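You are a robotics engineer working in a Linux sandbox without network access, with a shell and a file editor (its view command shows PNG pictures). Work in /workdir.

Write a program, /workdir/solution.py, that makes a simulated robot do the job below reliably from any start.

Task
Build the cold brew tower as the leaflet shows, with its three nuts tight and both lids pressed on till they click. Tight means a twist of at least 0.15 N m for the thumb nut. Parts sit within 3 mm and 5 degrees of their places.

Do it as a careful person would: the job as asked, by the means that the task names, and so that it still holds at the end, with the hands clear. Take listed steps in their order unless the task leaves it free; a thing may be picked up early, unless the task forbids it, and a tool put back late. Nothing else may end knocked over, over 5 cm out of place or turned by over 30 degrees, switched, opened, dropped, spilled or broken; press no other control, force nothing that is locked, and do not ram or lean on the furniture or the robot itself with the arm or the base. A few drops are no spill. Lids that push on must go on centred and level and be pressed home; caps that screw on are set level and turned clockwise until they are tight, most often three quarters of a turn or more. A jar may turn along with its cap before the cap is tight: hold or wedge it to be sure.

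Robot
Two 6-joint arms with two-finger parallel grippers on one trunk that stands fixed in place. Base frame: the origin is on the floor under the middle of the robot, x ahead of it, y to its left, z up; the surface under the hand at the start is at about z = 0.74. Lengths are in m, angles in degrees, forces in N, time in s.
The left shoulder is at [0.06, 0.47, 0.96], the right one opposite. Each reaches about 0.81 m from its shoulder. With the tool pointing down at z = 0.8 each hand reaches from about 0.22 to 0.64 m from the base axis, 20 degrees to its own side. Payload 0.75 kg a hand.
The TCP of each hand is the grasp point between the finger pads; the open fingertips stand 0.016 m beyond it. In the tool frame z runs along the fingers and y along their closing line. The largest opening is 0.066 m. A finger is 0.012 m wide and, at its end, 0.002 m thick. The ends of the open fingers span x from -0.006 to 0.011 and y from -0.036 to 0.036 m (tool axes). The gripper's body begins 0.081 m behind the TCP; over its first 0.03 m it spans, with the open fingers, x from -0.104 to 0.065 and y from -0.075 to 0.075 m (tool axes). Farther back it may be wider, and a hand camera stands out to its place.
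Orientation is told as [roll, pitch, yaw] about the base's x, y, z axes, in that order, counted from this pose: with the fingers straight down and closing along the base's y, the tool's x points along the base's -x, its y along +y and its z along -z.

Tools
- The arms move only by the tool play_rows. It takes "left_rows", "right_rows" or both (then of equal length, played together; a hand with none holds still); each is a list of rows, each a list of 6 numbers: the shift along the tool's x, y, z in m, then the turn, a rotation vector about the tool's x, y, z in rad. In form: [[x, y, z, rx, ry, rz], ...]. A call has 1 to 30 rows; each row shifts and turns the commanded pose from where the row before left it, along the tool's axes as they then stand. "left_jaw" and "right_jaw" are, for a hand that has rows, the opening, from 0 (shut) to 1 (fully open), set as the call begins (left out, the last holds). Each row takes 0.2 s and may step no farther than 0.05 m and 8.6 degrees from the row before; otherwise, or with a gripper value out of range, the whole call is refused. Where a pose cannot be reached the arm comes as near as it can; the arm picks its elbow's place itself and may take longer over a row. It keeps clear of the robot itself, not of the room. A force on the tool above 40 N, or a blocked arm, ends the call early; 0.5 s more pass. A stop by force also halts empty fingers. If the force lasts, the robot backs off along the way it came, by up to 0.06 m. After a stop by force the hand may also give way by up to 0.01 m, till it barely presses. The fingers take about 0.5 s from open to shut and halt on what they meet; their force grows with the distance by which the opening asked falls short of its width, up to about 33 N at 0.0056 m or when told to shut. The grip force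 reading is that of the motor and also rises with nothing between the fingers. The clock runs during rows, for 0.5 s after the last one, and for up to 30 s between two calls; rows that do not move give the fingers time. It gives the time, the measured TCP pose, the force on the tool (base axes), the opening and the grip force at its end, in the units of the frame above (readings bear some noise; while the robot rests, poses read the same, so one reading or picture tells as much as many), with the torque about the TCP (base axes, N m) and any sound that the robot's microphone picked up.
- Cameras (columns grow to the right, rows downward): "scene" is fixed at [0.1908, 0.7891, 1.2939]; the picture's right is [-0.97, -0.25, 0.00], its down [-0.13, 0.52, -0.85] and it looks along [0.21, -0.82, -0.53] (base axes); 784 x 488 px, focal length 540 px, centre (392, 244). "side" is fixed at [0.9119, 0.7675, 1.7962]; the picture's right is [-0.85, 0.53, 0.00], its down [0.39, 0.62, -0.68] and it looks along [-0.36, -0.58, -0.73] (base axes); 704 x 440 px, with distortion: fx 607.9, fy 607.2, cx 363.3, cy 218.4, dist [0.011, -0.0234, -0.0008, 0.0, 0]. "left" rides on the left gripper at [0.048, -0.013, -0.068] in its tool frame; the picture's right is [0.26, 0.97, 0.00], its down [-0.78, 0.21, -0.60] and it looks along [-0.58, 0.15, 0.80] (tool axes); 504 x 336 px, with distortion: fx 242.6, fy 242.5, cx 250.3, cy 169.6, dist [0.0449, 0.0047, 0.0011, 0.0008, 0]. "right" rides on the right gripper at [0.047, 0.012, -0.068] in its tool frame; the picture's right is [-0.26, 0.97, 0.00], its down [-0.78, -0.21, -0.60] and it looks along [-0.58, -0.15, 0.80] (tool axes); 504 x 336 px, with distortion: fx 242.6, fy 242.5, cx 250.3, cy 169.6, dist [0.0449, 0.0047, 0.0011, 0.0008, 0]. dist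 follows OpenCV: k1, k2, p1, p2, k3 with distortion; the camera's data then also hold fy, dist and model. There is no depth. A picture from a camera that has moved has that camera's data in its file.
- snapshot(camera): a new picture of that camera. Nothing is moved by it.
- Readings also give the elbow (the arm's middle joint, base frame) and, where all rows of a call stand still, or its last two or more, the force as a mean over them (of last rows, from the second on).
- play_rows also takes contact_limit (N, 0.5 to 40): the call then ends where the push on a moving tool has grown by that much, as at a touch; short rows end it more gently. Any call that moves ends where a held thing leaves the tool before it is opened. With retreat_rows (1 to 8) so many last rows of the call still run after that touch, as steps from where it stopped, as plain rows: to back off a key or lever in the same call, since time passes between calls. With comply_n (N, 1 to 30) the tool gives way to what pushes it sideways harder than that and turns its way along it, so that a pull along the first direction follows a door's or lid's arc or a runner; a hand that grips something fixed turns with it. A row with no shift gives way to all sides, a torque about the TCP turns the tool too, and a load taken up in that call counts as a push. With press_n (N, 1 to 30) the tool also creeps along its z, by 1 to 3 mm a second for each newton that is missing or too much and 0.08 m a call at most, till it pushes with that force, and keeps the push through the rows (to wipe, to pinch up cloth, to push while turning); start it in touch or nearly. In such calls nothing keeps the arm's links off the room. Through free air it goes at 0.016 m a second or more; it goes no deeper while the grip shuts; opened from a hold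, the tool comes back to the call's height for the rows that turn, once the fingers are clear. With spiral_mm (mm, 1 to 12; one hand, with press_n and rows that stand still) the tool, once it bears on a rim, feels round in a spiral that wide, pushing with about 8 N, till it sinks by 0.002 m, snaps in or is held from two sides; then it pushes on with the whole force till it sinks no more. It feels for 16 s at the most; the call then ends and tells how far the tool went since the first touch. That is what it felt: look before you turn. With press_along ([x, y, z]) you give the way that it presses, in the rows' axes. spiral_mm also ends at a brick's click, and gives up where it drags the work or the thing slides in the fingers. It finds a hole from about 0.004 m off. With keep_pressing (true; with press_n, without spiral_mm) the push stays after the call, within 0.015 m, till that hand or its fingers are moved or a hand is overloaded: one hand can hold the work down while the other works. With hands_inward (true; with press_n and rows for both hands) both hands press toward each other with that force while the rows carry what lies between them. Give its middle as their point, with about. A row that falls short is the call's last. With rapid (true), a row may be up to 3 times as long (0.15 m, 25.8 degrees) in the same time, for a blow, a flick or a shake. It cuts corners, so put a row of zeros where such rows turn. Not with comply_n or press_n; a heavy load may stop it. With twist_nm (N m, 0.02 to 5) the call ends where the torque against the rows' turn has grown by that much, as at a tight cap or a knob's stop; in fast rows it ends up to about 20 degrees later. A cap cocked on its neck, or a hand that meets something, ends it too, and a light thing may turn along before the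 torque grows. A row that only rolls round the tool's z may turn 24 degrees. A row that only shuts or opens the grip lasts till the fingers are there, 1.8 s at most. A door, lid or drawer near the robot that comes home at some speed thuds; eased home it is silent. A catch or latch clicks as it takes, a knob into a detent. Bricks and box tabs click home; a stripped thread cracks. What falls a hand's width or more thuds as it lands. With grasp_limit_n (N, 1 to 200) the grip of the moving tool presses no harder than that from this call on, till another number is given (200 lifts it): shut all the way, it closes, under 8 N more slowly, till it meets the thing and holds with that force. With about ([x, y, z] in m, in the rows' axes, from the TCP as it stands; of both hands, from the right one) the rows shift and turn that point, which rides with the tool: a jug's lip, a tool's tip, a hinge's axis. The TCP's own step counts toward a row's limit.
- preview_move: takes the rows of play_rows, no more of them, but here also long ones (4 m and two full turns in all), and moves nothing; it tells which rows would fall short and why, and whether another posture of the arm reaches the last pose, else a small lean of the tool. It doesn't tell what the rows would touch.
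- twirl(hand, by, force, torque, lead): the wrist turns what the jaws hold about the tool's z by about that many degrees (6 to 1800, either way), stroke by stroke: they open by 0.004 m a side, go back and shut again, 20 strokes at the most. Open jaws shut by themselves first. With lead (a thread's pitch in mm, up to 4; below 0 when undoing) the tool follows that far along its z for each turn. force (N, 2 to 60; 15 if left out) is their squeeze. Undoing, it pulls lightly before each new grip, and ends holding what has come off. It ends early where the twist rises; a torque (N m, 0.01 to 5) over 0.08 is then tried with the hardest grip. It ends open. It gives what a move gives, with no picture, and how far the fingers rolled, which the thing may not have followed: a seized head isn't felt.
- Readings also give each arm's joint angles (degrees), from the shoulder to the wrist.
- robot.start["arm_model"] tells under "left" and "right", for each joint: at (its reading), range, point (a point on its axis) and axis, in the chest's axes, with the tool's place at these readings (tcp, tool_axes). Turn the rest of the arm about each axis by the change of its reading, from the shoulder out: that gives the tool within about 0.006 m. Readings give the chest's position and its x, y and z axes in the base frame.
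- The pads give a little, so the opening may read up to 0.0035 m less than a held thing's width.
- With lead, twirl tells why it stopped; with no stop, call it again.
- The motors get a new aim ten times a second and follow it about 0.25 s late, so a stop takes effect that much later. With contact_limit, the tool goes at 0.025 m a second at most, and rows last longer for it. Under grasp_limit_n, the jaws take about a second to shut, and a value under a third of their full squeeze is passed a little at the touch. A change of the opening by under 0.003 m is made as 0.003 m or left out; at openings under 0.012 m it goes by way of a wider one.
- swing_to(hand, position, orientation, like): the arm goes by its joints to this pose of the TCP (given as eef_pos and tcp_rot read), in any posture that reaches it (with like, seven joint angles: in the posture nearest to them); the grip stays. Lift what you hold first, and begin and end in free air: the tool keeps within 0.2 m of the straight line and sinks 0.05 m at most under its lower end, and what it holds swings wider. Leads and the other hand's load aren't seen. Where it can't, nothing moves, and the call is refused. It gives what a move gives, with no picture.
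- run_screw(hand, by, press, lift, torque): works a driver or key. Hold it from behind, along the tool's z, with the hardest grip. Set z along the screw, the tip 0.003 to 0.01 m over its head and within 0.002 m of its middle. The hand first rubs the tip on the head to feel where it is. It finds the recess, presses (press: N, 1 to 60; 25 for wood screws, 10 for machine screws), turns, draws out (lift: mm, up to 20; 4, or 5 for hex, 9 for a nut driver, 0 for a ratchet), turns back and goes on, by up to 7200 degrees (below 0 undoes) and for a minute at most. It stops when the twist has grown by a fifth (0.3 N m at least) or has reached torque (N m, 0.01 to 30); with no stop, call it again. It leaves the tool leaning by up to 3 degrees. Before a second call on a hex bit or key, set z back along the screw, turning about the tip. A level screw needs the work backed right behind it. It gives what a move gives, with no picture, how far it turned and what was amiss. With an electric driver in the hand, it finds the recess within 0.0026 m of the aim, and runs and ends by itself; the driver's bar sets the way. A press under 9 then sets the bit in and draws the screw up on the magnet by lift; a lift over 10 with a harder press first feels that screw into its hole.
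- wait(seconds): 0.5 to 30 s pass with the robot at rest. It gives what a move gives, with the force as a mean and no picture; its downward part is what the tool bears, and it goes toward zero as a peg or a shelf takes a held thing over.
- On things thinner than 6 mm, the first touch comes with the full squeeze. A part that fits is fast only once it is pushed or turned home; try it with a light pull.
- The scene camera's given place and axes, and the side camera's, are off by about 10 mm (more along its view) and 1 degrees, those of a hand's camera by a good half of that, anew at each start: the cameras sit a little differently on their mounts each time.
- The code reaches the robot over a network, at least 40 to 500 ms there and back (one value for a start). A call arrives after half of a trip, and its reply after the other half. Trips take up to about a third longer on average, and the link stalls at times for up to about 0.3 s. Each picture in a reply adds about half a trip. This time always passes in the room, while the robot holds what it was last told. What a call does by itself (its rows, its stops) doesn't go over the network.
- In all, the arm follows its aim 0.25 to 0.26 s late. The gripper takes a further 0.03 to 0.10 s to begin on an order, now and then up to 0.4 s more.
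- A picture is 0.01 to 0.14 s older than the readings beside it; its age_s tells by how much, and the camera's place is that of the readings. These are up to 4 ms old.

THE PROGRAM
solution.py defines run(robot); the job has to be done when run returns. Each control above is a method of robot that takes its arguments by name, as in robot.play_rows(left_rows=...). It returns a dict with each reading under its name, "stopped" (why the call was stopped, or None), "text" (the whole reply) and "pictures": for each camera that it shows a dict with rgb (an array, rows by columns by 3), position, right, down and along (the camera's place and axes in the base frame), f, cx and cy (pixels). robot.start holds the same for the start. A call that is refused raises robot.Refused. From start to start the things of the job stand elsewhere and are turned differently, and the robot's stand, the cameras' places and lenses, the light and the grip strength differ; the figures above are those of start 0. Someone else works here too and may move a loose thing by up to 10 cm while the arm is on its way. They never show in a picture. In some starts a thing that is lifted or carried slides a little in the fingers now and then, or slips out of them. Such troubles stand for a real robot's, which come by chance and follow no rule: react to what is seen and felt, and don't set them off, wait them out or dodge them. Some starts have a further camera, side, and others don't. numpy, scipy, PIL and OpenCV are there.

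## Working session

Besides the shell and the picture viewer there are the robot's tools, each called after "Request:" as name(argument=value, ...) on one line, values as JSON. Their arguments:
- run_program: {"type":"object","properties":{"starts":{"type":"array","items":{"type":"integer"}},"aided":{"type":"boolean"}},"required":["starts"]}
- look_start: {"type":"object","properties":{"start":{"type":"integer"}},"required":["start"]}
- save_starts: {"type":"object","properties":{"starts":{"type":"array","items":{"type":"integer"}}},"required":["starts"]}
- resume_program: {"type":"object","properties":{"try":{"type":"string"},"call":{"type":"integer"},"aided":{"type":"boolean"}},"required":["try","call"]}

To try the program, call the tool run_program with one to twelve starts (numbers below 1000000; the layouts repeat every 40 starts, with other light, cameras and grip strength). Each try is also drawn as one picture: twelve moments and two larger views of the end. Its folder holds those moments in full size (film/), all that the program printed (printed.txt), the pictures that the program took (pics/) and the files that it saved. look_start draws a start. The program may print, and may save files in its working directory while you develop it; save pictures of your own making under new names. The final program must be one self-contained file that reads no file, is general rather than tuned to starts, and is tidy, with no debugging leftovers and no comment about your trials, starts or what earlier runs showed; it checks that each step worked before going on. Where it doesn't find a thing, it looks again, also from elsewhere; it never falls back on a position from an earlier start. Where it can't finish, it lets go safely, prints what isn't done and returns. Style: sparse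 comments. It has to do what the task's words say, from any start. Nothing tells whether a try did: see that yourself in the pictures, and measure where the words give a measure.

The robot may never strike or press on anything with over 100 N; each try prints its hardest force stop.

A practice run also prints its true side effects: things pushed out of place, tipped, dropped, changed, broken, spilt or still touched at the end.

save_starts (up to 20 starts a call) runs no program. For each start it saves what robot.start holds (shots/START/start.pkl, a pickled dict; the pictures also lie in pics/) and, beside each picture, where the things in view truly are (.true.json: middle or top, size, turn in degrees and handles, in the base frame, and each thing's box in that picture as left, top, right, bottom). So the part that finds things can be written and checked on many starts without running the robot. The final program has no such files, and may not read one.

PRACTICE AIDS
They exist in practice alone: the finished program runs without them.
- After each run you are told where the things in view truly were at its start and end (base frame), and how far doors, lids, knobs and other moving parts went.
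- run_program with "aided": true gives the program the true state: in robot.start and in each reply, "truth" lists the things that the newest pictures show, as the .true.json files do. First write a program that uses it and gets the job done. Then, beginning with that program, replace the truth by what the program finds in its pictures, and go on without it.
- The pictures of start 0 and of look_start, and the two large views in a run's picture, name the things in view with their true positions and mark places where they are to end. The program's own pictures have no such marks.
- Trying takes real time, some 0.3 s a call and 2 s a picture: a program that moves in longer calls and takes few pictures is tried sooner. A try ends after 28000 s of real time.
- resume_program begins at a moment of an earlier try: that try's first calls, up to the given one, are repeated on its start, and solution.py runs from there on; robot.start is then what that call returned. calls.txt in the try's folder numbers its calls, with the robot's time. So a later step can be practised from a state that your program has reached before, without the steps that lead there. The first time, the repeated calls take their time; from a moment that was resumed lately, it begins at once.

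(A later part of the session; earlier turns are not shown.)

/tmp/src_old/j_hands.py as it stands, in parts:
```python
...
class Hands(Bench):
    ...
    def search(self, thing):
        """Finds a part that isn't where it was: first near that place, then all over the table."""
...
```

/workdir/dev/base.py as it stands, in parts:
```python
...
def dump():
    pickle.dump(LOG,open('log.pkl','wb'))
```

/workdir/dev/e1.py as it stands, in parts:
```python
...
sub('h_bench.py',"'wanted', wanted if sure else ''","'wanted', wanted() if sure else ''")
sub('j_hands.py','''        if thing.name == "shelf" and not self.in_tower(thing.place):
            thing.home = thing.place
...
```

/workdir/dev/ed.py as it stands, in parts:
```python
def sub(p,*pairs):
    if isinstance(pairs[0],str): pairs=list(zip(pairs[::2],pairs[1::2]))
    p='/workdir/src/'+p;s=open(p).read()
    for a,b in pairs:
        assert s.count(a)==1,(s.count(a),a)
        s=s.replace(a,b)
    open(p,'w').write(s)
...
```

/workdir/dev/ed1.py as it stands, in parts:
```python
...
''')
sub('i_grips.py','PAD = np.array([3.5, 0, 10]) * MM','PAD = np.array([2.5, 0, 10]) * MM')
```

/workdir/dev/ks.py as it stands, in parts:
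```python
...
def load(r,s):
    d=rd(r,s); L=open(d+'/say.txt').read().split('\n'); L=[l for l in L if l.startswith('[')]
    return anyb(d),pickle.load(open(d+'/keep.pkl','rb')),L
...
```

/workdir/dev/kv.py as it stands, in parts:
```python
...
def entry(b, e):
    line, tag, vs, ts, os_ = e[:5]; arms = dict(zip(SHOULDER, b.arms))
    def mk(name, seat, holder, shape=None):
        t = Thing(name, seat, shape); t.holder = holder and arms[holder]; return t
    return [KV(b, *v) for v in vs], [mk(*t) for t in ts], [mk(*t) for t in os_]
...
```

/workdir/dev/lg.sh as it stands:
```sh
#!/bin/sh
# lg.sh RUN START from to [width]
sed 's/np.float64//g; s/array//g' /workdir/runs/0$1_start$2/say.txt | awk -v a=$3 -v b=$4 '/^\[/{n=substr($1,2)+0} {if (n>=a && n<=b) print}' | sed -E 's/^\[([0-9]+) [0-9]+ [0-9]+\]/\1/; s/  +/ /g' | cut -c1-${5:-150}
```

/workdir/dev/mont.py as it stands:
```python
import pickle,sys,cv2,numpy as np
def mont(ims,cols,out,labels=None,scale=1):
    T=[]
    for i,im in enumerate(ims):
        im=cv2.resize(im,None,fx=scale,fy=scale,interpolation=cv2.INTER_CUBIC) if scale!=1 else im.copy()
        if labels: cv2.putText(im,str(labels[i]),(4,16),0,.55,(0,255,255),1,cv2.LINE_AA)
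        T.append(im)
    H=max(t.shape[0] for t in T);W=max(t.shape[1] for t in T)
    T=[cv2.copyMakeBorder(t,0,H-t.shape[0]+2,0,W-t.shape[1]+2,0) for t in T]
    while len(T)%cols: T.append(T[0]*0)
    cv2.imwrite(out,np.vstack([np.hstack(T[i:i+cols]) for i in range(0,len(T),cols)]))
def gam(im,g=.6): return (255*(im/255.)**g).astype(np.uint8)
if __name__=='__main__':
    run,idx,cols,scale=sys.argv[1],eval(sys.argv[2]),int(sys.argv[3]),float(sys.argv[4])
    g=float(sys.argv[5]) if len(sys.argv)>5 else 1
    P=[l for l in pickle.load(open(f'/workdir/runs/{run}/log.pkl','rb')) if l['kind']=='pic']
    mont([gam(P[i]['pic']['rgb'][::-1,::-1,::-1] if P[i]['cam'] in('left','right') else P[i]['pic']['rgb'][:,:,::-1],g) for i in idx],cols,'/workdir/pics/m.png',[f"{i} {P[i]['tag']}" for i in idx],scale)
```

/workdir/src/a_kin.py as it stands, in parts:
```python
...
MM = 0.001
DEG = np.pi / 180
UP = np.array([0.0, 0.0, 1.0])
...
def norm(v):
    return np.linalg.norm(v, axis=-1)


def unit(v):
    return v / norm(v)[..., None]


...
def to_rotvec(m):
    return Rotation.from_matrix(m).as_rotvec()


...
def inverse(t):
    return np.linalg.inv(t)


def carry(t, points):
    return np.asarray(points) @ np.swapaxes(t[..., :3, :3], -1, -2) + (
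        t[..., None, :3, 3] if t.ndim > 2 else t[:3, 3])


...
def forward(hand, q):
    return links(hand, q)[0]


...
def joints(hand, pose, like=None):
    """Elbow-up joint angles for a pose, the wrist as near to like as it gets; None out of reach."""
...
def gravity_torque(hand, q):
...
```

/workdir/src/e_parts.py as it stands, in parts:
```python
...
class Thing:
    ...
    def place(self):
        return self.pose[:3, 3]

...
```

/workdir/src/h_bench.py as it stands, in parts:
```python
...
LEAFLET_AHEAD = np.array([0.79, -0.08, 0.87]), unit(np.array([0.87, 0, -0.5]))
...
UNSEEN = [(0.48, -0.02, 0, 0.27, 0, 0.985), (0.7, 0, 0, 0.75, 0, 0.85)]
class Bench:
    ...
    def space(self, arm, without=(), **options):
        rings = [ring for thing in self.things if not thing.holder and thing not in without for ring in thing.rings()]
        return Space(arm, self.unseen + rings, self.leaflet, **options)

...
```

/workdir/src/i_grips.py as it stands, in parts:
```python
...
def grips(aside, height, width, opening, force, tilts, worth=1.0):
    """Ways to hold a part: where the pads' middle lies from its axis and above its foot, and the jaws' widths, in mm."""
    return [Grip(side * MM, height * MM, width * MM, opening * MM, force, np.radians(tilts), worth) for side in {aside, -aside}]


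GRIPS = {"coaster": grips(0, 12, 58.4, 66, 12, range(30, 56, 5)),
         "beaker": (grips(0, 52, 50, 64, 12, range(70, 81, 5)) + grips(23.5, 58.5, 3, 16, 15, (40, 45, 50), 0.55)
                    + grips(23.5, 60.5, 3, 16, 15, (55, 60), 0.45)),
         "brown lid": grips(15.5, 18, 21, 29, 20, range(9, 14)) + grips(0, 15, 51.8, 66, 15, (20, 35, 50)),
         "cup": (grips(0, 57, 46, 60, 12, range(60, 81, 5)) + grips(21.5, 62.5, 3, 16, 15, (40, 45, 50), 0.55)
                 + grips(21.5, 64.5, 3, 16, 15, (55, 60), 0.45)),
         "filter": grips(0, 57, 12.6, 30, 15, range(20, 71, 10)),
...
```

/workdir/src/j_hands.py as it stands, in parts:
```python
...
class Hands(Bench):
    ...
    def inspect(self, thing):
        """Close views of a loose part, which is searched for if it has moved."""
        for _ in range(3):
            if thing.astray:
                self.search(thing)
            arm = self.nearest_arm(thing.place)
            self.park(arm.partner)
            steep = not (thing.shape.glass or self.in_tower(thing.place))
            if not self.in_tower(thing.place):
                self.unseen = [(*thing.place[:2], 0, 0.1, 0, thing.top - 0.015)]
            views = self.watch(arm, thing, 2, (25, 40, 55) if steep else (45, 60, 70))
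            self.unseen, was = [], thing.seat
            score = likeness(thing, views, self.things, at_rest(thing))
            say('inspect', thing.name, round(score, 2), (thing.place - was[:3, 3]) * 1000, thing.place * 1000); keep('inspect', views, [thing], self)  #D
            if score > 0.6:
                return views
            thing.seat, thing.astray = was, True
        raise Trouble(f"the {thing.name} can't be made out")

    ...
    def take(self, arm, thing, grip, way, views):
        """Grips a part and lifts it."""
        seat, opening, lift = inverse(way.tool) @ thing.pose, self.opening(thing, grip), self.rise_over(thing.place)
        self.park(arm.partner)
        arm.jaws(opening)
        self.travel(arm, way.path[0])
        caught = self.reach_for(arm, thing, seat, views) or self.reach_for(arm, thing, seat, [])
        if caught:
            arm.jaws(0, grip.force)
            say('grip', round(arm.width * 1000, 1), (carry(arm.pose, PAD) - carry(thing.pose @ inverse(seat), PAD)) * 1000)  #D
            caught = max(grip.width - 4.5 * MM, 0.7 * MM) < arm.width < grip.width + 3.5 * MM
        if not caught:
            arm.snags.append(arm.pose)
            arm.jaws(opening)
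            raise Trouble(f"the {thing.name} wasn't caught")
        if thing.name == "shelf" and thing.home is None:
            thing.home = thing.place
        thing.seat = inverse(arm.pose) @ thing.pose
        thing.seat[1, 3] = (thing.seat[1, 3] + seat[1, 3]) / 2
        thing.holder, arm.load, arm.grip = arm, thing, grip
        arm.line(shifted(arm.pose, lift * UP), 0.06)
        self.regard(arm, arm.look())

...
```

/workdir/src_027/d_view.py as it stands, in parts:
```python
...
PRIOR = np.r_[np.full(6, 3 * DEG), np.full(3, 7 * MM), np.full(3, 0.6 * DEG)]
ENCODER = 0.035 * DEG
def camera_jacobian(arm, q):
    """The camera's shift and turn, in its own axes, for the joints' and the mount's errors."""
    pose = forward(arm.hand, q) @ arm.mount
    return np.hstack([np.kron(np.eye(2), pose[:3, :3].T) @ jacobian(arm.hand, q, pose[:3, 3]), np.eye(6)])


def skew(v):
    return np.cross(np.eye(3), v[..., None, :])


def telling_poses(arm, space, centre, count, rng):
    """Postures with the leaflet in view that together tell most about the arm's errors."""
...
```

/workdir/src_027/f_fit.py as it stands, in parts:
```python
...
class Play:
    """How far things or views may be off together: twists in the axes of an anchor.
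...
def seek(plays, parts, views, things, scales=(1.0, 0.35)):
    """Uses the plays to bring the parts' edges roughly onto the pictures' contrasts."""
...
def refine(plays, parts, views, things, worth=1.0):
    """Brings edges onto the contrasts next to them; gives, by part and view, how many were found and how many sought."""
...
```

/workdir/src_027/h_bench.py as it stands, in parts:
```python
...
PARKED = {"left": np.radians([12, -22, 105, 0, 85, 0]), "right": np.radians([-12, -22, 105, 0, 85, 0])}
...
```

```bash
cd /workdir/dev; cat > t.py <<'E'
from ks import *
b,K,L=load('27','63'); b=pickle.load(open('/workdir/runs/027_start63/cp_0.pkl','rb')); arm=b.left
for a in b.arms: a.reading=PARKED[a.hand]-a.offset
b.unseen=UNSEEN; b.things=[]
centre=LEAFLET_AHEAD[0]; Q=telling_poses(arm,b.space(arm),centre,12,np.random.default_rng(0))
known=np.diag(np.r_[PRIOR**-2,np.ones(7)])
for q in Q:
    pose = forward(arm.hand, q) @ arm.mount
    back, lever = pose[:3, :3].T, pose[:3, 3] - centre
    world = np.block([[back, -back @ skew(lever), (back @ lever)[:, None]], [0 * back, back, np.zeros((3, 1))]])
    j = camera_jacobian(arm, q)
    noise = ENCODER**2 * j[:, :6] @ j[:, :6].T + np.diag(np.repeat([0.2 * MM, 0.04 * DEG], 3) ** 2)
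    j = np.hstack([j, world]); known=known+j.T@np.linalg.solve(noise,j)
    print(np.degrees(q).round(),gravity_torque('left',q).round(2))
C=np.linalg.inv(known)[:12,:12]; sd=np.sqrt(np.diag(C)); print(np.degrees(sd[:6]),sd[6:9]*1000,np.degrees(sd[9:]))
def pj(q,P):
    pose=forward(arm.hand,q)@arm.mount; j=camera_jacobian(arm,q); p=carry(inverse(pose),P)
    return pose[:3,:3]@(j[:3]-skew(p)@j[3:])
P=np.array([.5,.388,.75]); d=pj(np.radians([-28,47,73,31,80,-140]),P)-pj(np.radians([-3,17,133,76,-16,-63]),P)
print(np.sqrt(np.diag(d@C@d.T))*1000)
for s in range(63,75):
    b=pickle.load(open(f'/workdir/runs/027_start{s}/cp_0.pkl','rb'))
    for a in b.arms:
        d=inverse(a.nominal_mount)@a.mount; print(s,a.hand[0],np.degrees(a.offset),d[:3,3]*1000,np.degrees(to_rotvec(d[:3,:3])),a.fingers*1000)
E
OMP_NUM_THREADS=1 python3 t.py
```

```text
[-27.   6.  99. -19.  33.  40.] [0.   5.43 3.75 0.11 0.38 0.  ]
[-42.  13.  85.  25.  44.  28.] [ 0.    6.05  3.81 -0.18  0.34  0.  ]
[-47.  37.  46.  17.  61.  27.] [ 0.    7.93  3.79 -0.16  0.35  0.  ]
[-21.  35.  47. -39.  71.   8.] [0.   7.71 3.7  0.36 0.23 0.  ]
[ -5.  39.  54. -58.  79.  26.] [0.   7.82 3.56 0.52 0.03 0.  ]
[-21.  31.  52. -15.  61.  88.] [0.   7.55 3.8  0.14 0.35 0.  ]
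[-59.  33.  57.  29.  56. -46.] [ 0.    7.71  3.81 -0.25  0.3   0.  ]
[-58.  36.  46.  28.  71. -48.] [ 0.    7.77  3.7  -0.27  0.26  0.  ]
[-42.  23.  54.  -2.  54. -82.] [0.   6.97 3.84 0.02 0.47 0.  ]
[ -54.   35.   51.   26.   46. -100.] [ 0.    7.95  3.91 -0.19  0.41  0.  ]
[ -56.   39.   50.   41.   45. -128.] [ 0.    8.19  3.9  -0.29  0.33  0.  ]
[-46.   7.  95.   9.  27. -59.] [ 0.    5.57  3.87 -0.04  0.47  0.  ]
[2.99 0.08 0.07 0.04 0.04 0.59] [0.48 0.3  0.87] [0.02 0.35 0.47]
[0.99 0.95 0.21]
63 l [-0.02 -0.08  0.31 -1.72 -3.63  2.92] [5.29 2.54 0.98] [0.07 0.02 0.12] [-1.03 -0.72 -2.43]
63 r [ 0.5   0.24 -0.17 -3.33 -0.39  3.61] [ 7.1  -0.86  1.98] [-0.06  0.38  0.41] [-0.33  0.96  0.4 ]
64 l [-0.91 -0.09  0.11  0.36 -1.14  4.44] [-2.8  -2.46 13.1 ] [-0.27 -0.05  0.21] [ 0.25 -0.99 -0.08]
64 r [-0.04  0.21 -0.1  -2.08  3.07  0.14] [ 5.91 -3.25  8.22] [ 0.18 -0.03 -0.06] [-0.85 -0.82 -0.27]
65 l [-0.96  0.55  0.37  3.59  1.11 -1.67] [-0.91 -1.11 13.79] [-0.38 -0.08 -0.13] [-0.25 -1.38  0.56]
65 r [ 1.27  0.94 -0.76 -3.06  1.39 -1.6 ] [-6.32  0.9   1.79] [ 0.32 -0.05 -0.07] [-0.61 -0.3   1.52]
66 l [ 0.77  0.01 -0.18 -1.23  1.94  1.17] [ 3.63  0.46 16.15] [0.07 0.08 0.09] [0.73 0.7  0.2 ]
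66 r [ 0.47 -0.07 -0.01 -0.14 -0.34  1.03] [1.16 6.25 2.04] [-0.42  0.14  0.15] [ 1.02 -0.78  0.09]
67 l [-0.41  0.21 -0.07  1.7  -1.58  0.14] [-7.82  5.81 11.71] [ 0.09 -0.11 -0.01] [ 0.52 -1.24 -0.3 ]
67 r [ 1.44  0.39 -0.76 -3.7  -0.78  0.72] [-1.48 -1.84 16.19] [-0.27  0.19  0.19] [-0.68 -0.88  2.45]
68 l [-0.1  -0.05  0.19  1.48  1.74 -1.51] [ 0.97 -0.3  -8.6 ] [ 0.57 -0.32 -0.32] [-1.28  1.14 -0.75]
68 r [-0.23 -0.25 -0.02  1.67 -0.2  -0.61] [ 4.36  1.06 -2.33] [-0.45 -0.36 -0.33] [0. 0. 0.]
69 l [-0.42  0.13  0.31  3.32  1.28 -0.61] [  0.04  -1.35 -10.84] [0.1  0.04 0.  ] [ 1.29 -0.24 -0.61]
69 r [-0.26 -0.04 -0.29  2.5  -0.2   0.89] [-2.3   4.78 -3.23] [-0.14 -0.13 -0.03] [-0.07 -0.39  0.18]
70 l [ 0.81 -0.64  0.12 -2.22 -1.24  3.29] [ 0.09  6.71 -3.92] [-0.17 -0.28 -0.04] [-0.68 -0.77 -2.91]
70 r [-0.01 -0.59  0.02 -0.08 -1.58  2.79] [ 0.6   3.35 -4.39] [-0.36 -0.45 -0.2 ] [-0.9   0.75 -1.01]
71 l [-0.5   0.11  0.25  3.15  0.73 -2.48] [ 3.43 -0.16 -3.39] [-0.23 -0.01 -0.16] [ 0.04 -1.49  0.42]
71 r [ 2.73  0.61 -0.78 -6.45 -0.3   2.23] [ 2.52 -0.81  6.38] [ 0.18 -0.22 -0.07] [-2.25  0.13  4.1 ]
72 l [ 0.05 -0.07  0.33 -0.62 -0.89 -1.51] [-0.45  2.67 -4.62] [0.1  0.19 0.07] [ 0.   -1.67 -1.6 ]
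72 r [-0.55 -0.09  0.24  0.99  0.41  2.14] [ 3.38  1.68 -1.74] [-0.07  0.04  0.11] [-1.09 -0.15 -1.47]
73 l [-2.31  0.86 -0.74  5.96  0.66  0.21] [5.35 1.5  1.43] [0.32 0.27 0.17] [-0.94 -1.24  0.63]
73 r [-0.03  0.52 -0.41 -0.84  1.99 -1.92] [ 6.55 -1.97 -3.57] [-0.05 -0.29 -0.36] [-0.99  0.7  -0.3 ]
74 l [ 0.63  0.22 -0.03  0.49  3.67  1.52] [-3.42 -1.34  4.25] [0.17 0.22 0.27] [-0.93 -0.96 -0.23]
74 r [ 0.51 -0.14  0.38  0.63 -1.08 -2.02] [-2.51  1.26 -0.82] [ 0.36 -0.07 -0.14] [-0.01  0.71 -2.9 ]
```

```bash
cd /workdir/dev; cat > fx.py <<'E'
from ks import *
NAMES={'tower base':'base','bamboo sleeve':'sleeve','round shelf':'shelf','cork coaster':'coaster','thumb nut':'nut','filter disc':'filter','drip needle':'needle','coffee beaker':'beaker','narrow brew cup':'cup','wide water tank':'tank'}
out=[]
for s in sys.argv[3:]:
    b,K,L=load(sys.argv[2],s); seen=[]
    for e in K:
        if e[1] not in('inspect','last') or not e[5]: continue
        V,T,O=entry(b,e); th=T[0]
        if th.name in('needle','filter') or th.shape.glass: continue
        tr=[t for t in e[5] if NAMES.get(t['name'])==th.name and norm(np.array(t['centre'][:2])-th.place[:2])<0.02 and t['tilt']<1]
        if not tr: continue
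        P=np.array([*tr[0]['centre'][:2],tr[0]['foot_top_z'][0]]); was=th.seat
        for v in V:
            th.seat=was; pl=[Play(th,np.array([3*MM,3*MM,3*MM,0.7*DEG,0.7*DEG,2*DEG*(th.name in('base','shelf'))]))]
            seek(pl,[th],[v],T+O); f,so=refine(pl,[th],[v],T+O)
            if f.sum()<0.7*so.sum() or f.sum()<30: continue
            h=th.shape.height/2*UP*(th.name!='base')
            out.append((int(s),v.arm.hand,th.name,e[1],joints(v.arm.hand,v.tools[v.arm.hand]),v.arm.mount,carry(inverse(v.pose),carry(th.pose,h)),P+h))
pickle.dump(out,open(sys.argv[1],'wb'))
E
export OMP_NUM_THREADS=1; python3 fx.py /tmp/fa.pkl 27 63 64 65 66 67 68 & python3 fx.py /tmp/fb.pkl 27 69 70 71 72 73 74; wait
cat > fy.py <<'E'
from lib import *
D=pickle.load(open('/tmp/fa.pkl','rb'))+pickle.load(open('/tmp/fb.pkl','rb'))
keys=sorted({(d[0],d[1]) for d in D}); print(len(D),collections.Counter((d[1],d[2]) for d in D))
def build(feat):
    rows=[];rhs=[];own=[];F=[]
    for s,hand,name,tag,q,mount,p,P in D:
        pose=forward(hand,q)@mount; A=types.SimpleNamespace(hand=hand,mount=mount); j=camera_jacobian(A,q)
        J=pose[:3,:3]@(j[:3]-skew(p)@j[3:]); miss=P-carry(pose,p); r=unit(P-pose[:3,3])
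        W=(np.eye(3)-np.outer(r,r))/0.5+np.outer(r,r)/3.0
        tau=gravity_torque(hand,q); f=feat(tau)
        rows.append(W@np.hstack([J,np.eye(3)])*1000); F.append(W@J[:,:6]@f*1000*DEG); rhs.append(W@miss*1000); own.append(keys.index((s,hand)))
    return np.array(rows),np.array(F),np.array(rhs),np.array(own)
def solve(feat,per=0.0,label=''):
    R,F,y,own=build(feat); k=F.shape[2]; n=len(keys); m=15+k
    A=np.zeros((len(y),3,n*m+k))
    for i in range(len(y)): A[i,:,own[i]*m:own[i]*m+15]=R[i]; A[i,:,own[i]*m+15:own[i]*m+m]=F[i]; A[i,:,n*m:]=F[i]
    sd=np.r_[np.tile(np.r_[2*DEG,[0.7*DEG]*5,[3*MM]*3,[0.4*DEG]*3,[1*MM]*3,[max(per,1e-6)]*k],n),[10]*k]
    w=np.ones(len(y))
    for it in range(5):
        B=(A*w[:,None,None]).reshape(-1,A.shape[2]); N=B.T@B+np.diag(sd**-2.); x=np.linalg.solve(N,B.T@(y*w[:,None]).ravel()); res=y-A@x
        w=1/np.sqrt(1+(norm(res)/3)**2)
    print(label,'rms',np.sqrt((res**2).sum(1).mean()).round(3),'med',np.median(norm(res)).round(3),'shared',x[n*m:],'+-',np.sqrt(np.diag(np.linalg.inv(N))[n*m:]))
    if per: print(np.array([x[i*m+15:i*m+m]+x[n*m:] for i in range(n)]).T)
    return res
sel=lambda v,idx:np.diag(v)[:,idx]
solve(lambda t:np.zeros((6,0)),label='none')
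solve(lambda t:sel(t,[1,2,3,4]),label='lin')
solve(lambda t:sel(np.tanh(t/0.05),[3,4]),label='sign')
solve(lambda t:np.hstack([sel(t,[1,2,3,4]),sel(np.tanh(t/0.05),[3,4])]),label='both')
solve(lambda t:sel(t,[3,4]),per=1.5,label='lin per')
solve(lambda t:sel(np.tanh(t/0.05),[3,4]),per=.4,label='sign per')
E
python3 fy.py
```

```text
412 Counter({('left', 'sleeve'): 197, ('left', 'shelf'): 95, ('right', 'base'): 64, ('left', 'nut'): 32, ('right', 'coaster'): 12, ('left', 'base'): 12})
none rms 1.443 med 0.884 shared [] +- []
lin rms 1.445 med 0.874 shared [-0.01  0.01  0.04 -0.01] +- [0.01 0.01 0.09 0.07]
sign rms 1.436 med 0.87 shared [-0.03 -0.02] +- [0.02 0.01]
both rms 1.438 med 0.882 shared [-0.01  0.01  0.1   0.11 -0.03 -0.03] +- [0.01 0.01 0.1  0.1  0.02 0.02]
lin per rms 1.429 med 0.857 shared [0.04 0.03] +- [0.34 0.35]
[[ 0.25  0.14 -0.05 -0.52  0.2  -0.51  0.46 -0.2   0.45  0.35 -0.41  0.98  0.27  0.13  0.71  0.48 -0.12 -0.65  0.27 -0.16  0.39 -0.8  -0.8   0.1 ]
 [-0.68  0.24 -0.09  0.08  0.25  0.16  0.36 -0.21 -0.14  0.82 -0.31 -0.55 -0.08  0.17  0.24  0.72  0.01 -0.22  0.   -0.2   0.2   0.52 -0.48 -0.04]]
sign per rms 1.43 med 0.85 shared [-0.02 -0.01] +- [0.09 0.09]
[[ 0.07  0.    0.   -0.15 -0.08 -0.09  0.1  -0.07  0.    0.14 -0.06  0.17 -0.03  0.02  0.12  0.45 -0.09 -0.22  0.04 -0.1  -0.01 -0.37 -0.21  0.  ]
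 [-0.2   0.02 -0.   -0.01 -0.02  0.02 -0.01 -0.03 -0.06  0.11 -0.02 -0.2  -0.02  0.02  0.03  0.25 -0.02 -0.05 -0.01 -0.04 -0.01  0.02 -0.09 -0.04]]
```

```bash
cd /workdir/dev; cat >> fy.py <<'E'
R,F,y,own=build(lambda t:np.zeros((6,0)))
for i,(s,hand) in enumerate(keys):
    b=pickle.load(open(f'/workdir/runs/027_start{s}/cp_0.pkl','rb')); a=b.left if hand=='left' else b.right
    A=R[own==i].reshape(-1,15); yy=y[own==i].ravel(); sd=np.r_[2*DEG,[0.7*DEG]*5,[3*MM]*3,[0.4*DEG]*3,[1*MM]*3]
    N=A.T@A+np.diag(sd**-2.); x=np.linalg.solve(N,A.T@yy); C=np.linalg.inv(N)
    tip=np.array([8,0,15.8])*MM+a.fingers; p=carry(inverse(a.mount),tip); G=np.zeros((3,15)); G[:,6:12]=a.mount[:3,:3]@np.hstack([np.eye(3),-skew(p)])
    print(s,hand[0],(own==i).sum(),'dq',np.degrees(x[:6]),'tip moves',G@x*1000,'+-',np.sqrt(np.diag(G@C@G.T))*1000,'fingers',a.fingers*1000,'sum',(G@x+a.fingers)*1000)
E
python3 fy.py | tail -24
```

```text
63 l 29 dq [ 0.64  0.11  0.06 -0.04  0.07  0.61] tip moves [-0.3   0.07  1.58] +- [0.38 0.27 0.49] fingers [-1.03 -0.72 -2.43] sum [-1.33 -0.65 -0.85]
63 r 5 dq [ 0.89 -0.07  0.2  -0.13 -0.03  0.18] tip moves [-0.22 -0.42 -0.48] +- [1.09 0.79 2.07] fingers [-0.33  0.96  0.4 ] sum [-0.55  0.54 -0.07]
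64 l 29 dq [ 0.75  0.06 -0.07 -0.06 -0.03 -0.07] tip moves [ 0.3  -0.34 -0.01] +- [0.31 0.22 0.49] fingers [ 0.25 -0.99 -0.08] sum [ 0.55 -1.33 -0.09]
64 r 2 dq [-0.06  0.16 -0.16  0.07 -0.36 -0.05] tip moves [-1.59 -0.37  1.68] +- [1.98 2.03 2.5 ] fingers [-0.85 -0.82 -0.27] sum [-2.44 -1.19  1.41]
65 l 32 dq [-0.29 -0.58 -0.03 -0.17  0.2   0.  ] tip moves [-0.18 -0.11 -0.93] +- [0.3  0.21 0.45] fingers [-0.25 -1.38  0.56] sum [-0.43 -1.49 -0.37]
65 r 31 dq [-0.49 -0.7   0.45  0.01  0.03 -0.32] tip moves [ 0.65 -0.03 -0.77] +- [0.73 0.57 0.85] fingers [-0.61 -0.3   1.52] sum [ 0.04 -0.34  0.75]
66 l 12 dq [-0.07  0.15 -0.16 -0.08 -0.05 -0.22] tip moves [ 0.15 -0.92 -0.81] +- [0.7  0.68 0.68] fingers [0.73 0.7  0.2 ] sum [ 0.88 -0.22 -0.61]
66 r 6 dq [-0.37  0.02  0.12 -0.   -0.22 -0.13] tip moves [ 0.22 -0.49  0.75] +- [1.   0.79 1.5 ] fingers [ 1.02 -0.78  0.09] sum [ 1.24 -1.26  0.85]
67 l 27 dq [-0.08 -0.02  0.04 -0.08  0.11 -0.05] tip moves [ 0.29 -0.05  0.13] +- [0.37 0.31 0.52] fingers [ 0.52 -1.24 -0.3 ] sum [ 0.81 -1.28 -0.17]
67 r 4 dq [ 0.39 -0.17  0.02  0.02  0.16  0.13] tip moves [ 0.94 -0.03 -0.25] +- [1.91 1.85 2.13] fingers [-0.68 -0.88  2.45] sum [ 0.26 -0.91  2.2 ]
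68 l 30 dq [-0.22  0.15 -0.13 -0.1   0.12 -0.08] tip moves [ 0.28 -0.13  0.16] +- [0.4  0.32 0.57] fingers [-1.28  1.14 -0.75] sum [-1.    1.01 -0.59]
68 r 4 dq [-0.43  0.33 -0.14 -0.    0.14 -0.23] tip moves [ 0.58  0.24 -2.39] +- [1.83 1.72 1.88] fingers [0. 0. 0.] sum [ 0.58  0.24 -2.39]
69 l 29 dq [-0.51 -0.12  0.05 -0.16  0.14 -0.11] tip moves [-0.12 -0.15  0.68] +- [0.34 0.21 0.52] fingers [ 1.29 -0.24 -0.61] sum [ 1.16 -0.39  0.07]
69 r 3 dq [-0.08 -0.07  0.22 -0.21  0.06  0.01] tip moves [-0.22 -0.36 -1.57] +- [1.31 1.09 1.99] fingers [-0.07 -0.39  0.18] sum [-0.29 -0.75 -1.39]
70 l 29 dq [-0.27  0.85 -0.2   0.02 -0.01  0.08] tip moves [-0.7  -0.12  0.89] +- [0.5  0.31 0.58] fingers [-0.68 -0.77 -2.91] sum [-1.39 -0.9  -2.02]
70 r 5 dq [ 0.67  0.57  0.08 -0.09 -0.04  0.37] tip moves [-1.4  -2.12 -1.11] +- [1.09 0.83 1.83] fingers [-0.9   0.75 -1.01] sum [-2.3  -1.36 -2.12]
71 l 29 dq [-0.38 -0.2   0.01 -0.12  0.07 -0.12] tip moves [-0.24 -0.02 -0.28] +- [0.33 0.22 0.5 ] fingers [ 0.04 -1.49  0.42] sum [-0.2  -1.51  0.14]
71 r 4 dq [-0.02 -0.38  0.25 -0.08  0.12 -0.03] tip moves [ 1.52 -0.62 -1.21] +- [1.08 0.73 1.78] fingers [-2.25  0.13  4.1 ] sum [-0.72 -0.49  2.88]
72 l 27 dq [ 0.2   0.01 -0.08  0.01 -0.01  0.04] tip moves [-0.19 -0.02  1.15] +- [0.4  0.31 0.58] fingers [ 0.   -1.67 -1.6 ] sum [-0.19 -1.69 -0.44]
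72 r 6 dq [ 0.17  0.03 -0.11 -0.   -0.03 -0.2 ] tip moves [0.53 0.11 0.88] +- [0.91 0.55 1.83] fingers [-1.09 -0.15 -1.47] sum [-0.56 -0.04 -0.6 ]
73 l 33 dq [ 0.52 -0.63  0.27 -0.2   0.03  0.24] tip moves [ 0.08 -0.11 -0.11] +- [0.33 0.27 0.52] fingers [-0.94 -1.24  0.63] sum [-0.87 -1.35  0.52]
73 r 5 dq [-0.1  -0.49  0.09  0.11 -0.06 -0.01] tip moves [0.59 0.55 1.47] +- [0.95 0.78 1.86] fingers [-0.99  0.7  -0.3 ] sum [-0.4   1.25  1.18]
74 l 30 dq [-0.78  0.19 -0.13  0.08 -0.    0.07] tip moves [-1.32  0.1  -1.37] +- [0.31 0.19 0.51] fingers [-0.93 -0.96 -0.23] sum [-2.25 -0.86 -1.61]
74 r 1 dq [-0.26  0.18  0.2  -0.06  0.08  0.01] tip moves [-0.02  0.49  0.26] +- [2.78 2.66 2.79] fingers [-0.01  0.71 -2.9 ] sum [-0.02  1.2  -2.64]
```

```bash
cd /workdir; cat runs/027_start*/say.txt | python3 -c "
import sys,re,collections
d=collections.defaultdict(list)
for l in sys.stdin:
    m=re.match(r'\[[0-9 ]+\] plan ([a-z ]+) (left|right) \S+ \((\S+),',l)
    if m: k=(m[1],abs(float(m[3])))
    m=re.match(r'\[[0-9 ]+\] grip (\S+)',l)
    if m: d[k].append(float(m[1]))
for k,v in d.items(): print(k,len(v),sorted(v)[:4],sorted(v)[-4:])
"; cd dev; python3 ks.py 27:67:261:inspect 27:67:265:last 27:67:280:inspect size=300 cols=4 2>&1 | tail -1; ./lg.sh 27 67 255 285 140
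```

```text
('coaster', 0.0) 12 [56.6, 56.6, 56.8, 56.9] [57.3, 57.4, 57.5, 57.6]
('beaker', 0.0) 11 [48.7, 48.7, 48.8, 49.3] [49.5, 49.7, 49.8, 56.6]
('brown lid', 0.0155) 13 [18.2, 18.2, 18.3, 18.4] [19.2, 19.2, 19.2, 19.3]
('sleeve', 0.0) 66 [16.3, 16.4, 16.4, 16.5] [17.2, 17.3, 17.3, 17.4]
('shelf', 0.042) 32 [50.3, 50.4, 50.5, 50.5] [52.5, 52.8, 53.1, 53.1]
('cup', 0.0) 8 [45.0, 45.1, 45.1, 45.2] [45.2, 45.2, 45.2, 45.6]
('filter', 0.0) 10 [11.8, 11.9, 11.9, 12.0] [12.0, 12.0, 12.1, 12.2]
('nut', 0.0) 30 [23.7, 23.7, 23.8, 23.8] [24.3, 24.3, 24.5, 24.5]
('tank', 0.0) 9 [56.8, 56.9, 57.3, 57.3] [57.6, 57.6, 57.6, 57.8]
('pale lid', 0.0) 9 [56.1, 56.3, 56.3, 56.3] [57.1, 57.7, 57.9, 58.0]
('needle', 0.0) 7 [14.7, 14.8, 14.9, 14.9] [14.9, 14.9, 15.0, 15.0]
('beaker', 0.0235) 2 [4.8, 5.1] [4.8, 5.1]
('cup', 0.0215) 2 [5.3, 6.1] [5.3, 6.1]
256 tower 0.88 [0.9 0.85] [536. 479.] [ 0.91 -0.58 0.97] [-0.04 -0.05 0. ] 0.16 arms [ 0.46 -0.51 0.16]
256 CHECK coaster 0.81 [ 0.81 -0.75 -0.69] [-0.03 -0.07]
256 CHECKPOINT 1
256 ===== beaker
261 inspect beaker 0.6 [0.4 1.52 3.92] [ 486.85 -510.51 747.37]
261 plan beaker right 1.29 (0.0, 80, ([ -32., 58., 83., 64., 98., -145.]))
266 last look 0.47 98.0 0.53 [ 0.08 -1.37 4.14]
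269 reach [-0.01 -0.91 0.95] [-4.2 2.4 3.3]
270 grip 56.6 [ 0.23 -1.35 0.14]
271 TROUBLE Trouble("the beaker wasn't caught")
278 tower 0.77 [0.76 0.77] [485. 430.] [ 1.3 -0.09 0.55] [ 0.01 -0.03 0.02] 0.14 arms [0.26 0.1 0.91]
278 tower 0.77 [0.76 0.78] [485. 430.] [0. 0.02 0.33] [ 0. -0.02 -0. ] 0.13 arms [0.27 0.13 1.15]
278 tower 0.77 [0.76 0.77] [485. 430.] [-0.01 0.02 0.2 ] [ 0. -0.01 -0. ] 0.13 arms [0.26 0.15 1.32]
282 inspect beaker 0.52 [-1.32 1.04 -0.35] [ 485.6 -510.83 751.16]
```

```bash
cd /workdir/dev; python3 - <<'E'
from ed import *
sub('j_hands.py','''        for _ in range(3):
            if thing.astray:
                self.search(thing)
            arm = self.nearest_arm''','''        for enough in (0.7, 0.62, 0.55):
            if thing.astray:
                self.search(thing)
            arm = self.nearest_arm''','if score > 0.6:','if score > enough:','< grip.width + 3.5 * MM','< grip.width + 2.5 * MM')
sub('i_grips.py','grips(0, 52, 50, 64','grips(0, 52, 50.5, 64','58.5, 3,','58.5, 4,','60.5, 3,','60.5, 4,','62.5, 3,','62.5, 4,','64.5, 3,','64.5, 4,')
E
export OMP_NUM_THREADS=1; (python3 fake3.py 27 64 0 > /tmp/a.txt 2>&1 &  python3 fake3.py 27 66 0 > /tmp/b.txt 2>&1; wait); grep -v "viewpoints\|bring" /tmp/a.txt | cut -c1-150 | tail -50; grep -v "viewpoints\|bring" /tmp/b.txt | cut -c1-150 | tail -50
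```

```text
[100 13 2] stand [481.71  25.86 739.77] 27.9 to [335.   -20.   739.77]
[100 13 2] slide [np.float64(1.14), np.float64(1.13)]
[135 87 5] stand [335.   -20.   739.77] 0.0 to [335.   -20.   739.77]
[139 95 8] plan coaster right 0.49 (0.0, 30, 0.012, array([  38.,   43.,   90.,   22.,   71., -147.]))
[196 194 17] plan beaker right 1.29 (0.0, 75, 0.052, array([ 43.,  44., 117.,  29., -58.,  -9.]))
[246 278 28] plan brown lid right 0.79 (0.0155, 9, 0.018, array([ 43.,  26., 115.,  -8.,  46., 145.]))
[301 378 36] press right 0.93 13
[320 419 40] plan sleeve left 1.2 (0.0, 55, 0.074, array([ -44.,   58.,   57.,   55.,   82., -115.]))
[370 501 46] plan sleeve left 1.21 (0.0, 55, 0.074, array([ -40.,   58.,   57.,   52.,   88., -119.]))
[426 593 53] plan sleeve left 1.19 (0.0, 45, 0.074, array([ -32.,   58.,   52.,   40.,   93., -122.]))
[474 665 61] plan shelf left 1.22 (-0.042, 5, 0.0015, array([-40.,  29., 111.,   7.,  39., -76.]))
[520 737 68] plan cup right 1.25 (0.0, 75, 0.057, array([  3.,  58.,  78., -76., -57.,  44.]))
[575 821 76] plan filter right 1.28 (0.0, 20, 0.057, array([  6.,  39.,  85., -14.,  72., 144.]))
[623 891 84] plan sleeve left 1.25 (0.0, 35, 0.074, array([ -23.,   52.,   58.,   30.,   89., -125.]))
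[670 967 89] plan sleeve left 1.25 (0.0, 35, 0.074, array([ -17.,   53.,   56.,   28.,   93., -130.]))
[722 1047 96] plan sleeve left 1.25 (0.0, 35, 0.074, array([ -12.,   52.,   57.,   28.,   92., -130.]))
[769 1121 103] plan shelf left 1.33 (-0.042, 5, 0.0015, array([  -6.,   22.,  124.,    6.,   37., -141.]))
[816 1196 108] plan nut left 1.1 (0.0, 20, 0.0102, array([-17.,  46.,  79., -14.,  71., 145.]))
[851 1250 111] start thread 45
[863 1274 115] screw right 8 145 hold 0.07
[924 1398 119] plan nut left 1.26 (0.0, 0, 0.0102, array([ -12.,   35.,   99.,    0.,   46., -132.]))
[961 1463 124] start thread 45
[973 1487 128] screw left 0 205 hold 0.07
[1034 1629 132] plan nut left 1.09 (0.0, 20, 0.0102, array([ -13.,   41.,   89.,   14.,   66., -147.]))
[1068 1688 135] start thread 45
[1080 1712 139] screw right 0 205 hold 0.07
[1141 1858 143] plan tank right 1.35 (0.0, 20, 0.06, array([ 22.,  26., 107.,   1.,  27.,  -3.]))
[1183 1921 149] plan pale lid right 0.54 (0.0, 15, 0.015, array([  15.,   24.,  121.,   15.,   46., -146.]))
[1223 1977 153] press right 1.27 9
[1238 2003 156] plan needle right 0.51 (0.0, 20, 0.086, array([ 21.,  29.,  94., -13.,  73., 147.]))
end 159.378669925
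[99 13 2] stand [ 472.36 -114.67  740.65] -3.1 to [360.   -75.   740.65]
[99 13 2] slide [np.float64(1.19), np.float64(1.24)]
[130 77 4] stand [360.   -75.   740.65] 0.0 to [360.   -75.   740.65]
[139 95 7] plan coaster right 0.49 (0.0, 30, 0.012, array([ 36.,  39.,  97., -24.,  67., 146.]))
[204 214 18] plan beaker right 1.3 (0.0, 75, 0.052, array([ 30.,  46., 108.,  51., -57., -21.]))
[251 283 26] plan brown lid right 0.79 (0.0155, 9, 0.018, array([ 14.,  22., 123.,  -9.,  42., 147.]))
[303 372 33] press right 0.93 13
[319 407 36] plan sleeve left 1.19 (0.0, 55, 0.074, array([-48.,  59.,  54.,  63.,  48., -91.]))
[370 487 42] plan sleeve left 1.2 (0.0, 55, 0.074, array([-47.,  58.,  58.,  64.,  56., -99.]))
[421 565 47] plan sleeve left 1.18 (0.0, 65, 0.074, array([ -46.,   55.,   69.,   79.,   60., -117.]))
[471 646 55] plan shelf left 0.56 (-0.042, 35, 0.004, array([-34.,  40.,  96., -44.,  55., 123.]))
[518 719 62] plan cup right 1.33 (0.0, 80, 0.057, array([  1.,  57.,  86.,   1., -43.,  -1.]))
[571 796 69] plan filter right 1.28 (0.0, 20, 0.057, array([ 15.,  40.,  81., -13.,  76., 146.]))
[631 895 78] plan sleeve left 1.25 (0.0, 45, 0.074, array([ -39.,   54.,   59.,   49.,   68., -101.]))
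[678 965 83] plan sleeve left 1.25 (0.0, 35, 0.074, array([-33.,  52.,  59.,  37.,  71., -99.]))
[727 1045 90] plan sleeve left 1.25 (0.0, 45, 0.074, array([ -1.,  56.,  55., -44.,  83., 113.]))
[781 1128 97] plan shelf left 1.31 (0.042, 28, 0.0015, array([-27.,  44.,  85., -20.,  72., 145.]))
[826 1199 102] plan nut left 0.99 (0.0, 40, 0.0102, array([-51.,  57.,  64.,  49.,  46., -88.]))
[856 1239 104] start thread 45
[868 1262 107] screw right 0 205 hold 0.07
[931 1409 111] plan nut right 0.43 (0.0, 50, 0.0102, array([ 39.,  66.,  51.,  12.,  13., -14.]))
[968 1472 123] start thread 10
[980 1493 126] screw right 0 205 hold 0.07
[1041 1636 130] plan nut left 0.99 (0.0, 40, 0.0102, array([-10.,  57.,  64., -36.,  81., 129.]))
[1074 1685 132] start thread 45
[1086 1710 136] screw right 0 205 hold 0.07
[1151 1856 140] plan tank right 1.35 (0.0, 20, 0.06, array([-14.,  28., 103.,  -3.,  29.,   6.]))
[1193 1918 145] plan pale lid right 0.54 (0.0, 15, 0.015, array([ -18.,   19.,  130.,   17.,   42., -146.]))
[1232 1969 149] press right 1.29 0
[1248 2000 152] plan needle right 0.53 (0.0, 20, 0.086, array([ -6.,  16., 116.,  -0.,  27.,   1.]))
end 156.147598071
```

```bash
cd /workdir; ls; ls runs | tail -20; wc -l src/*.py; cat dev/mk.sh dev/full.py dev/harness.py
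```

```text
__pycache__
dev
pics
runs
shots
solution.py
src
src_024
src_027
start0
t_geo.py
t_list.py
024_start58
024_start59
024_start60
024_start61
024_start62
025_start0
026_start53
027_start63
027_start64
027_start65
027_start66
027_start67
027_start68
027_start69
027_start70
027_start71
027_start72
027_start73
027_start74
028_start74
   193 src/a_kin.py
   173 src/b_space.py
   196 src/c_arm.py
   285 src/d_view.py
    97 src/e_parts.py
   206 src/f_fit.py
   133 src/g_find.py
   175 src/h_bench.py
    80 src/i_grips.py
   318 src/j_hands.py
   604 src/k_tower.py
  2460 total
#!/bin/sh
cd /workdir; (cat src/*.py dev/harness.py; for f in "$@"; do cat dev/$f; done) > solution.py; python3 -m py_compile solution.py
run = harnessed(run)


# ================================================================ DEV HARNESS (not in the final program)
import sys as _sys, types as _types, pickle as _pickle, time as _time, traceback as _tb, os as _os
np.set_printoptions(precision=2, suppress=True, linewidth=200)
_mod = _sys.modules.setdefault('sol', _types.ModuleType('sol'))
def _register():
    for _k, _v in list(globals().items()):
        if isinstance(_v, type) and _v.__module__ in (globals().get('__name__'), 'builtins', 'sol') and _k[0] != '_' and _v.__name__ == _k:
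            try: _v.__module__ = 'sol'; setattr(_mod, _k, _v)
            except TypeError: pass
class Rec:
    def __init__(s, robot):
        s.r = robot; s.start = robot.start; s.Refused = getattr(robot, 'Refused', Exception); s.n = 0; s.log = []; s.t = robot.start.get('time', 0); s.truth = robot.start.get('truth')
    def __getattr__(s, name):
        if name.startswith('__'): raise AttributeError(name)
        f = getattr(s.r, name)
        def call(**kw):
            s.n += 1
            try: o = f(**kw)
            except Exception as e:
                say('REFUSED', name, repr(e)[:300]); raise
            s.t = o.get('time', s.t)
            if 'truth' in o: s.truth = o['truth']
            s.log.append((s.n, name, kw, {k: v for k, v in o.items() if k not in ('pictures', 'text')}))
            odd = {k: v for k, v in o.items() if v is not None and name != 'snapshot' and k not in ('text', 'time', 'pictures', 'truth', 'taken', 'taken ', 'chest position', 'chest axes', 'stops so far', 'truth') and not k.startswith(('left_', 'right_')) and 'joints allow' not in k}
            if odd: say('ODD', name, str(odd)[:260])
            return o
        return call
    def __reduce__(s): return (type(None), ())
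MAX_TROUBLE, MAX_REAL, T0 = 6, 9000, _time.time()
REC = None; LINES = []; KEEP = []
def say(*a):
    LINES.append(f"[{REC.n if REC else 0} {REC.t if REC else 0:.0f} {_time.time() - T0:.0f}] " + ' '.join(str(x) for x in a))
    if REC and a and str(a[0]) == 'TROUBLE' and sum(' TROUBLE ' in l for l in LINES) > MAX_TROUBLE or REC and _time.time() - T0 > MAX_REAL and str(a[0]) != 'real' and not str(a[0]).startswith('Traceback'): raise KeyboardInterrupt('dev cap')
    if not REC: print(LINES[-1])
    elif len(LINES) % 10 == 0: open('say.txt', 'w').write('\n'.join(LINES) + '\n')
def save(name, obj):
    _register(); _pickle.dump(obj, open(name + '.pkl', 'wb'))
def harnessed(fn):
    def run(robot):
        global REC
        REC = Rec(robot); t = _time.time()
        try: fn(REC)
        except BaseException: say(_tb.format_exc()); print(_tb.format_exc()[-300:])
        finally:
            say('real', round(_time.time() - t), 'cpu', round(_time.process_time()))
            open('say.txt', 'w').write('\n'.join(LINES) + '\n'); save('calls', REC.log); save('keep', KEEP); print(LINES[-1])
    return run
def keep(tag, views, things, b):
    if not things or not views: return
    KEEP.append((len(LINES), tag, [(v.arm.hand, _png(v), v.pose, v.tools, v.widths) for v in views],
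                 [(t.name, t.seat, t.holder and t.holder.hand, t.shape if t.name == 'tower' else None) for t in things],
                 [(t.name, t.seat, t.holder and t.holder.hand) for t in b.things if t not in things], REC and REC.truth))
def restore(robot, path, n=0):
    _register()
    b = _pickle.load(open(path, 'rb')); robot.n = getattr(b, 'call_no', n)
    for a in b.arms: a.robot = robot; a.__dict__.setdefault('way_out', None); a.__dict__.setdefault('snags', [])
    for t in b.things: t.shape = SHAPES[t.name]; t.__dict__.setdefault('covers', set()); t.__dict__.setdefault('home', None)
    return b
def checkpoint(b, name):
    b.call_no = REC.n; say('CHECKPOINT', name); save('cp_' + name, b)
    open('say.txt', 'w').write('\n'.join(LINES) + '\n')
def dump_stock(b, views, spots):
    for v in views: v.__dict__.pop('tones', None)
    if b.built: save(f'stock{REC.n}', (b, views, spots, REC.truth))
def start_no(): return int(_os.getcwd().split('start')[-1])
def _png(v):
    if not hasattr(v, 'png'): v.png = cv2.imencode('.jpg', v.rgb, [cv2.IMWRITE_JPEG_QUALITY, 97, cv2.IMWRITE_JPEG_SAMPLING_FACTOR, cv2.IMWRITE_JPEG_SAMPLING_FACTOR_444])[1]
    return v.png
```

```bash
cd /workdir; dev/mk.sh full.py; cp -r src src_029; wc solution.py
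```

```text
  2531  15917 130650 solution.py
```

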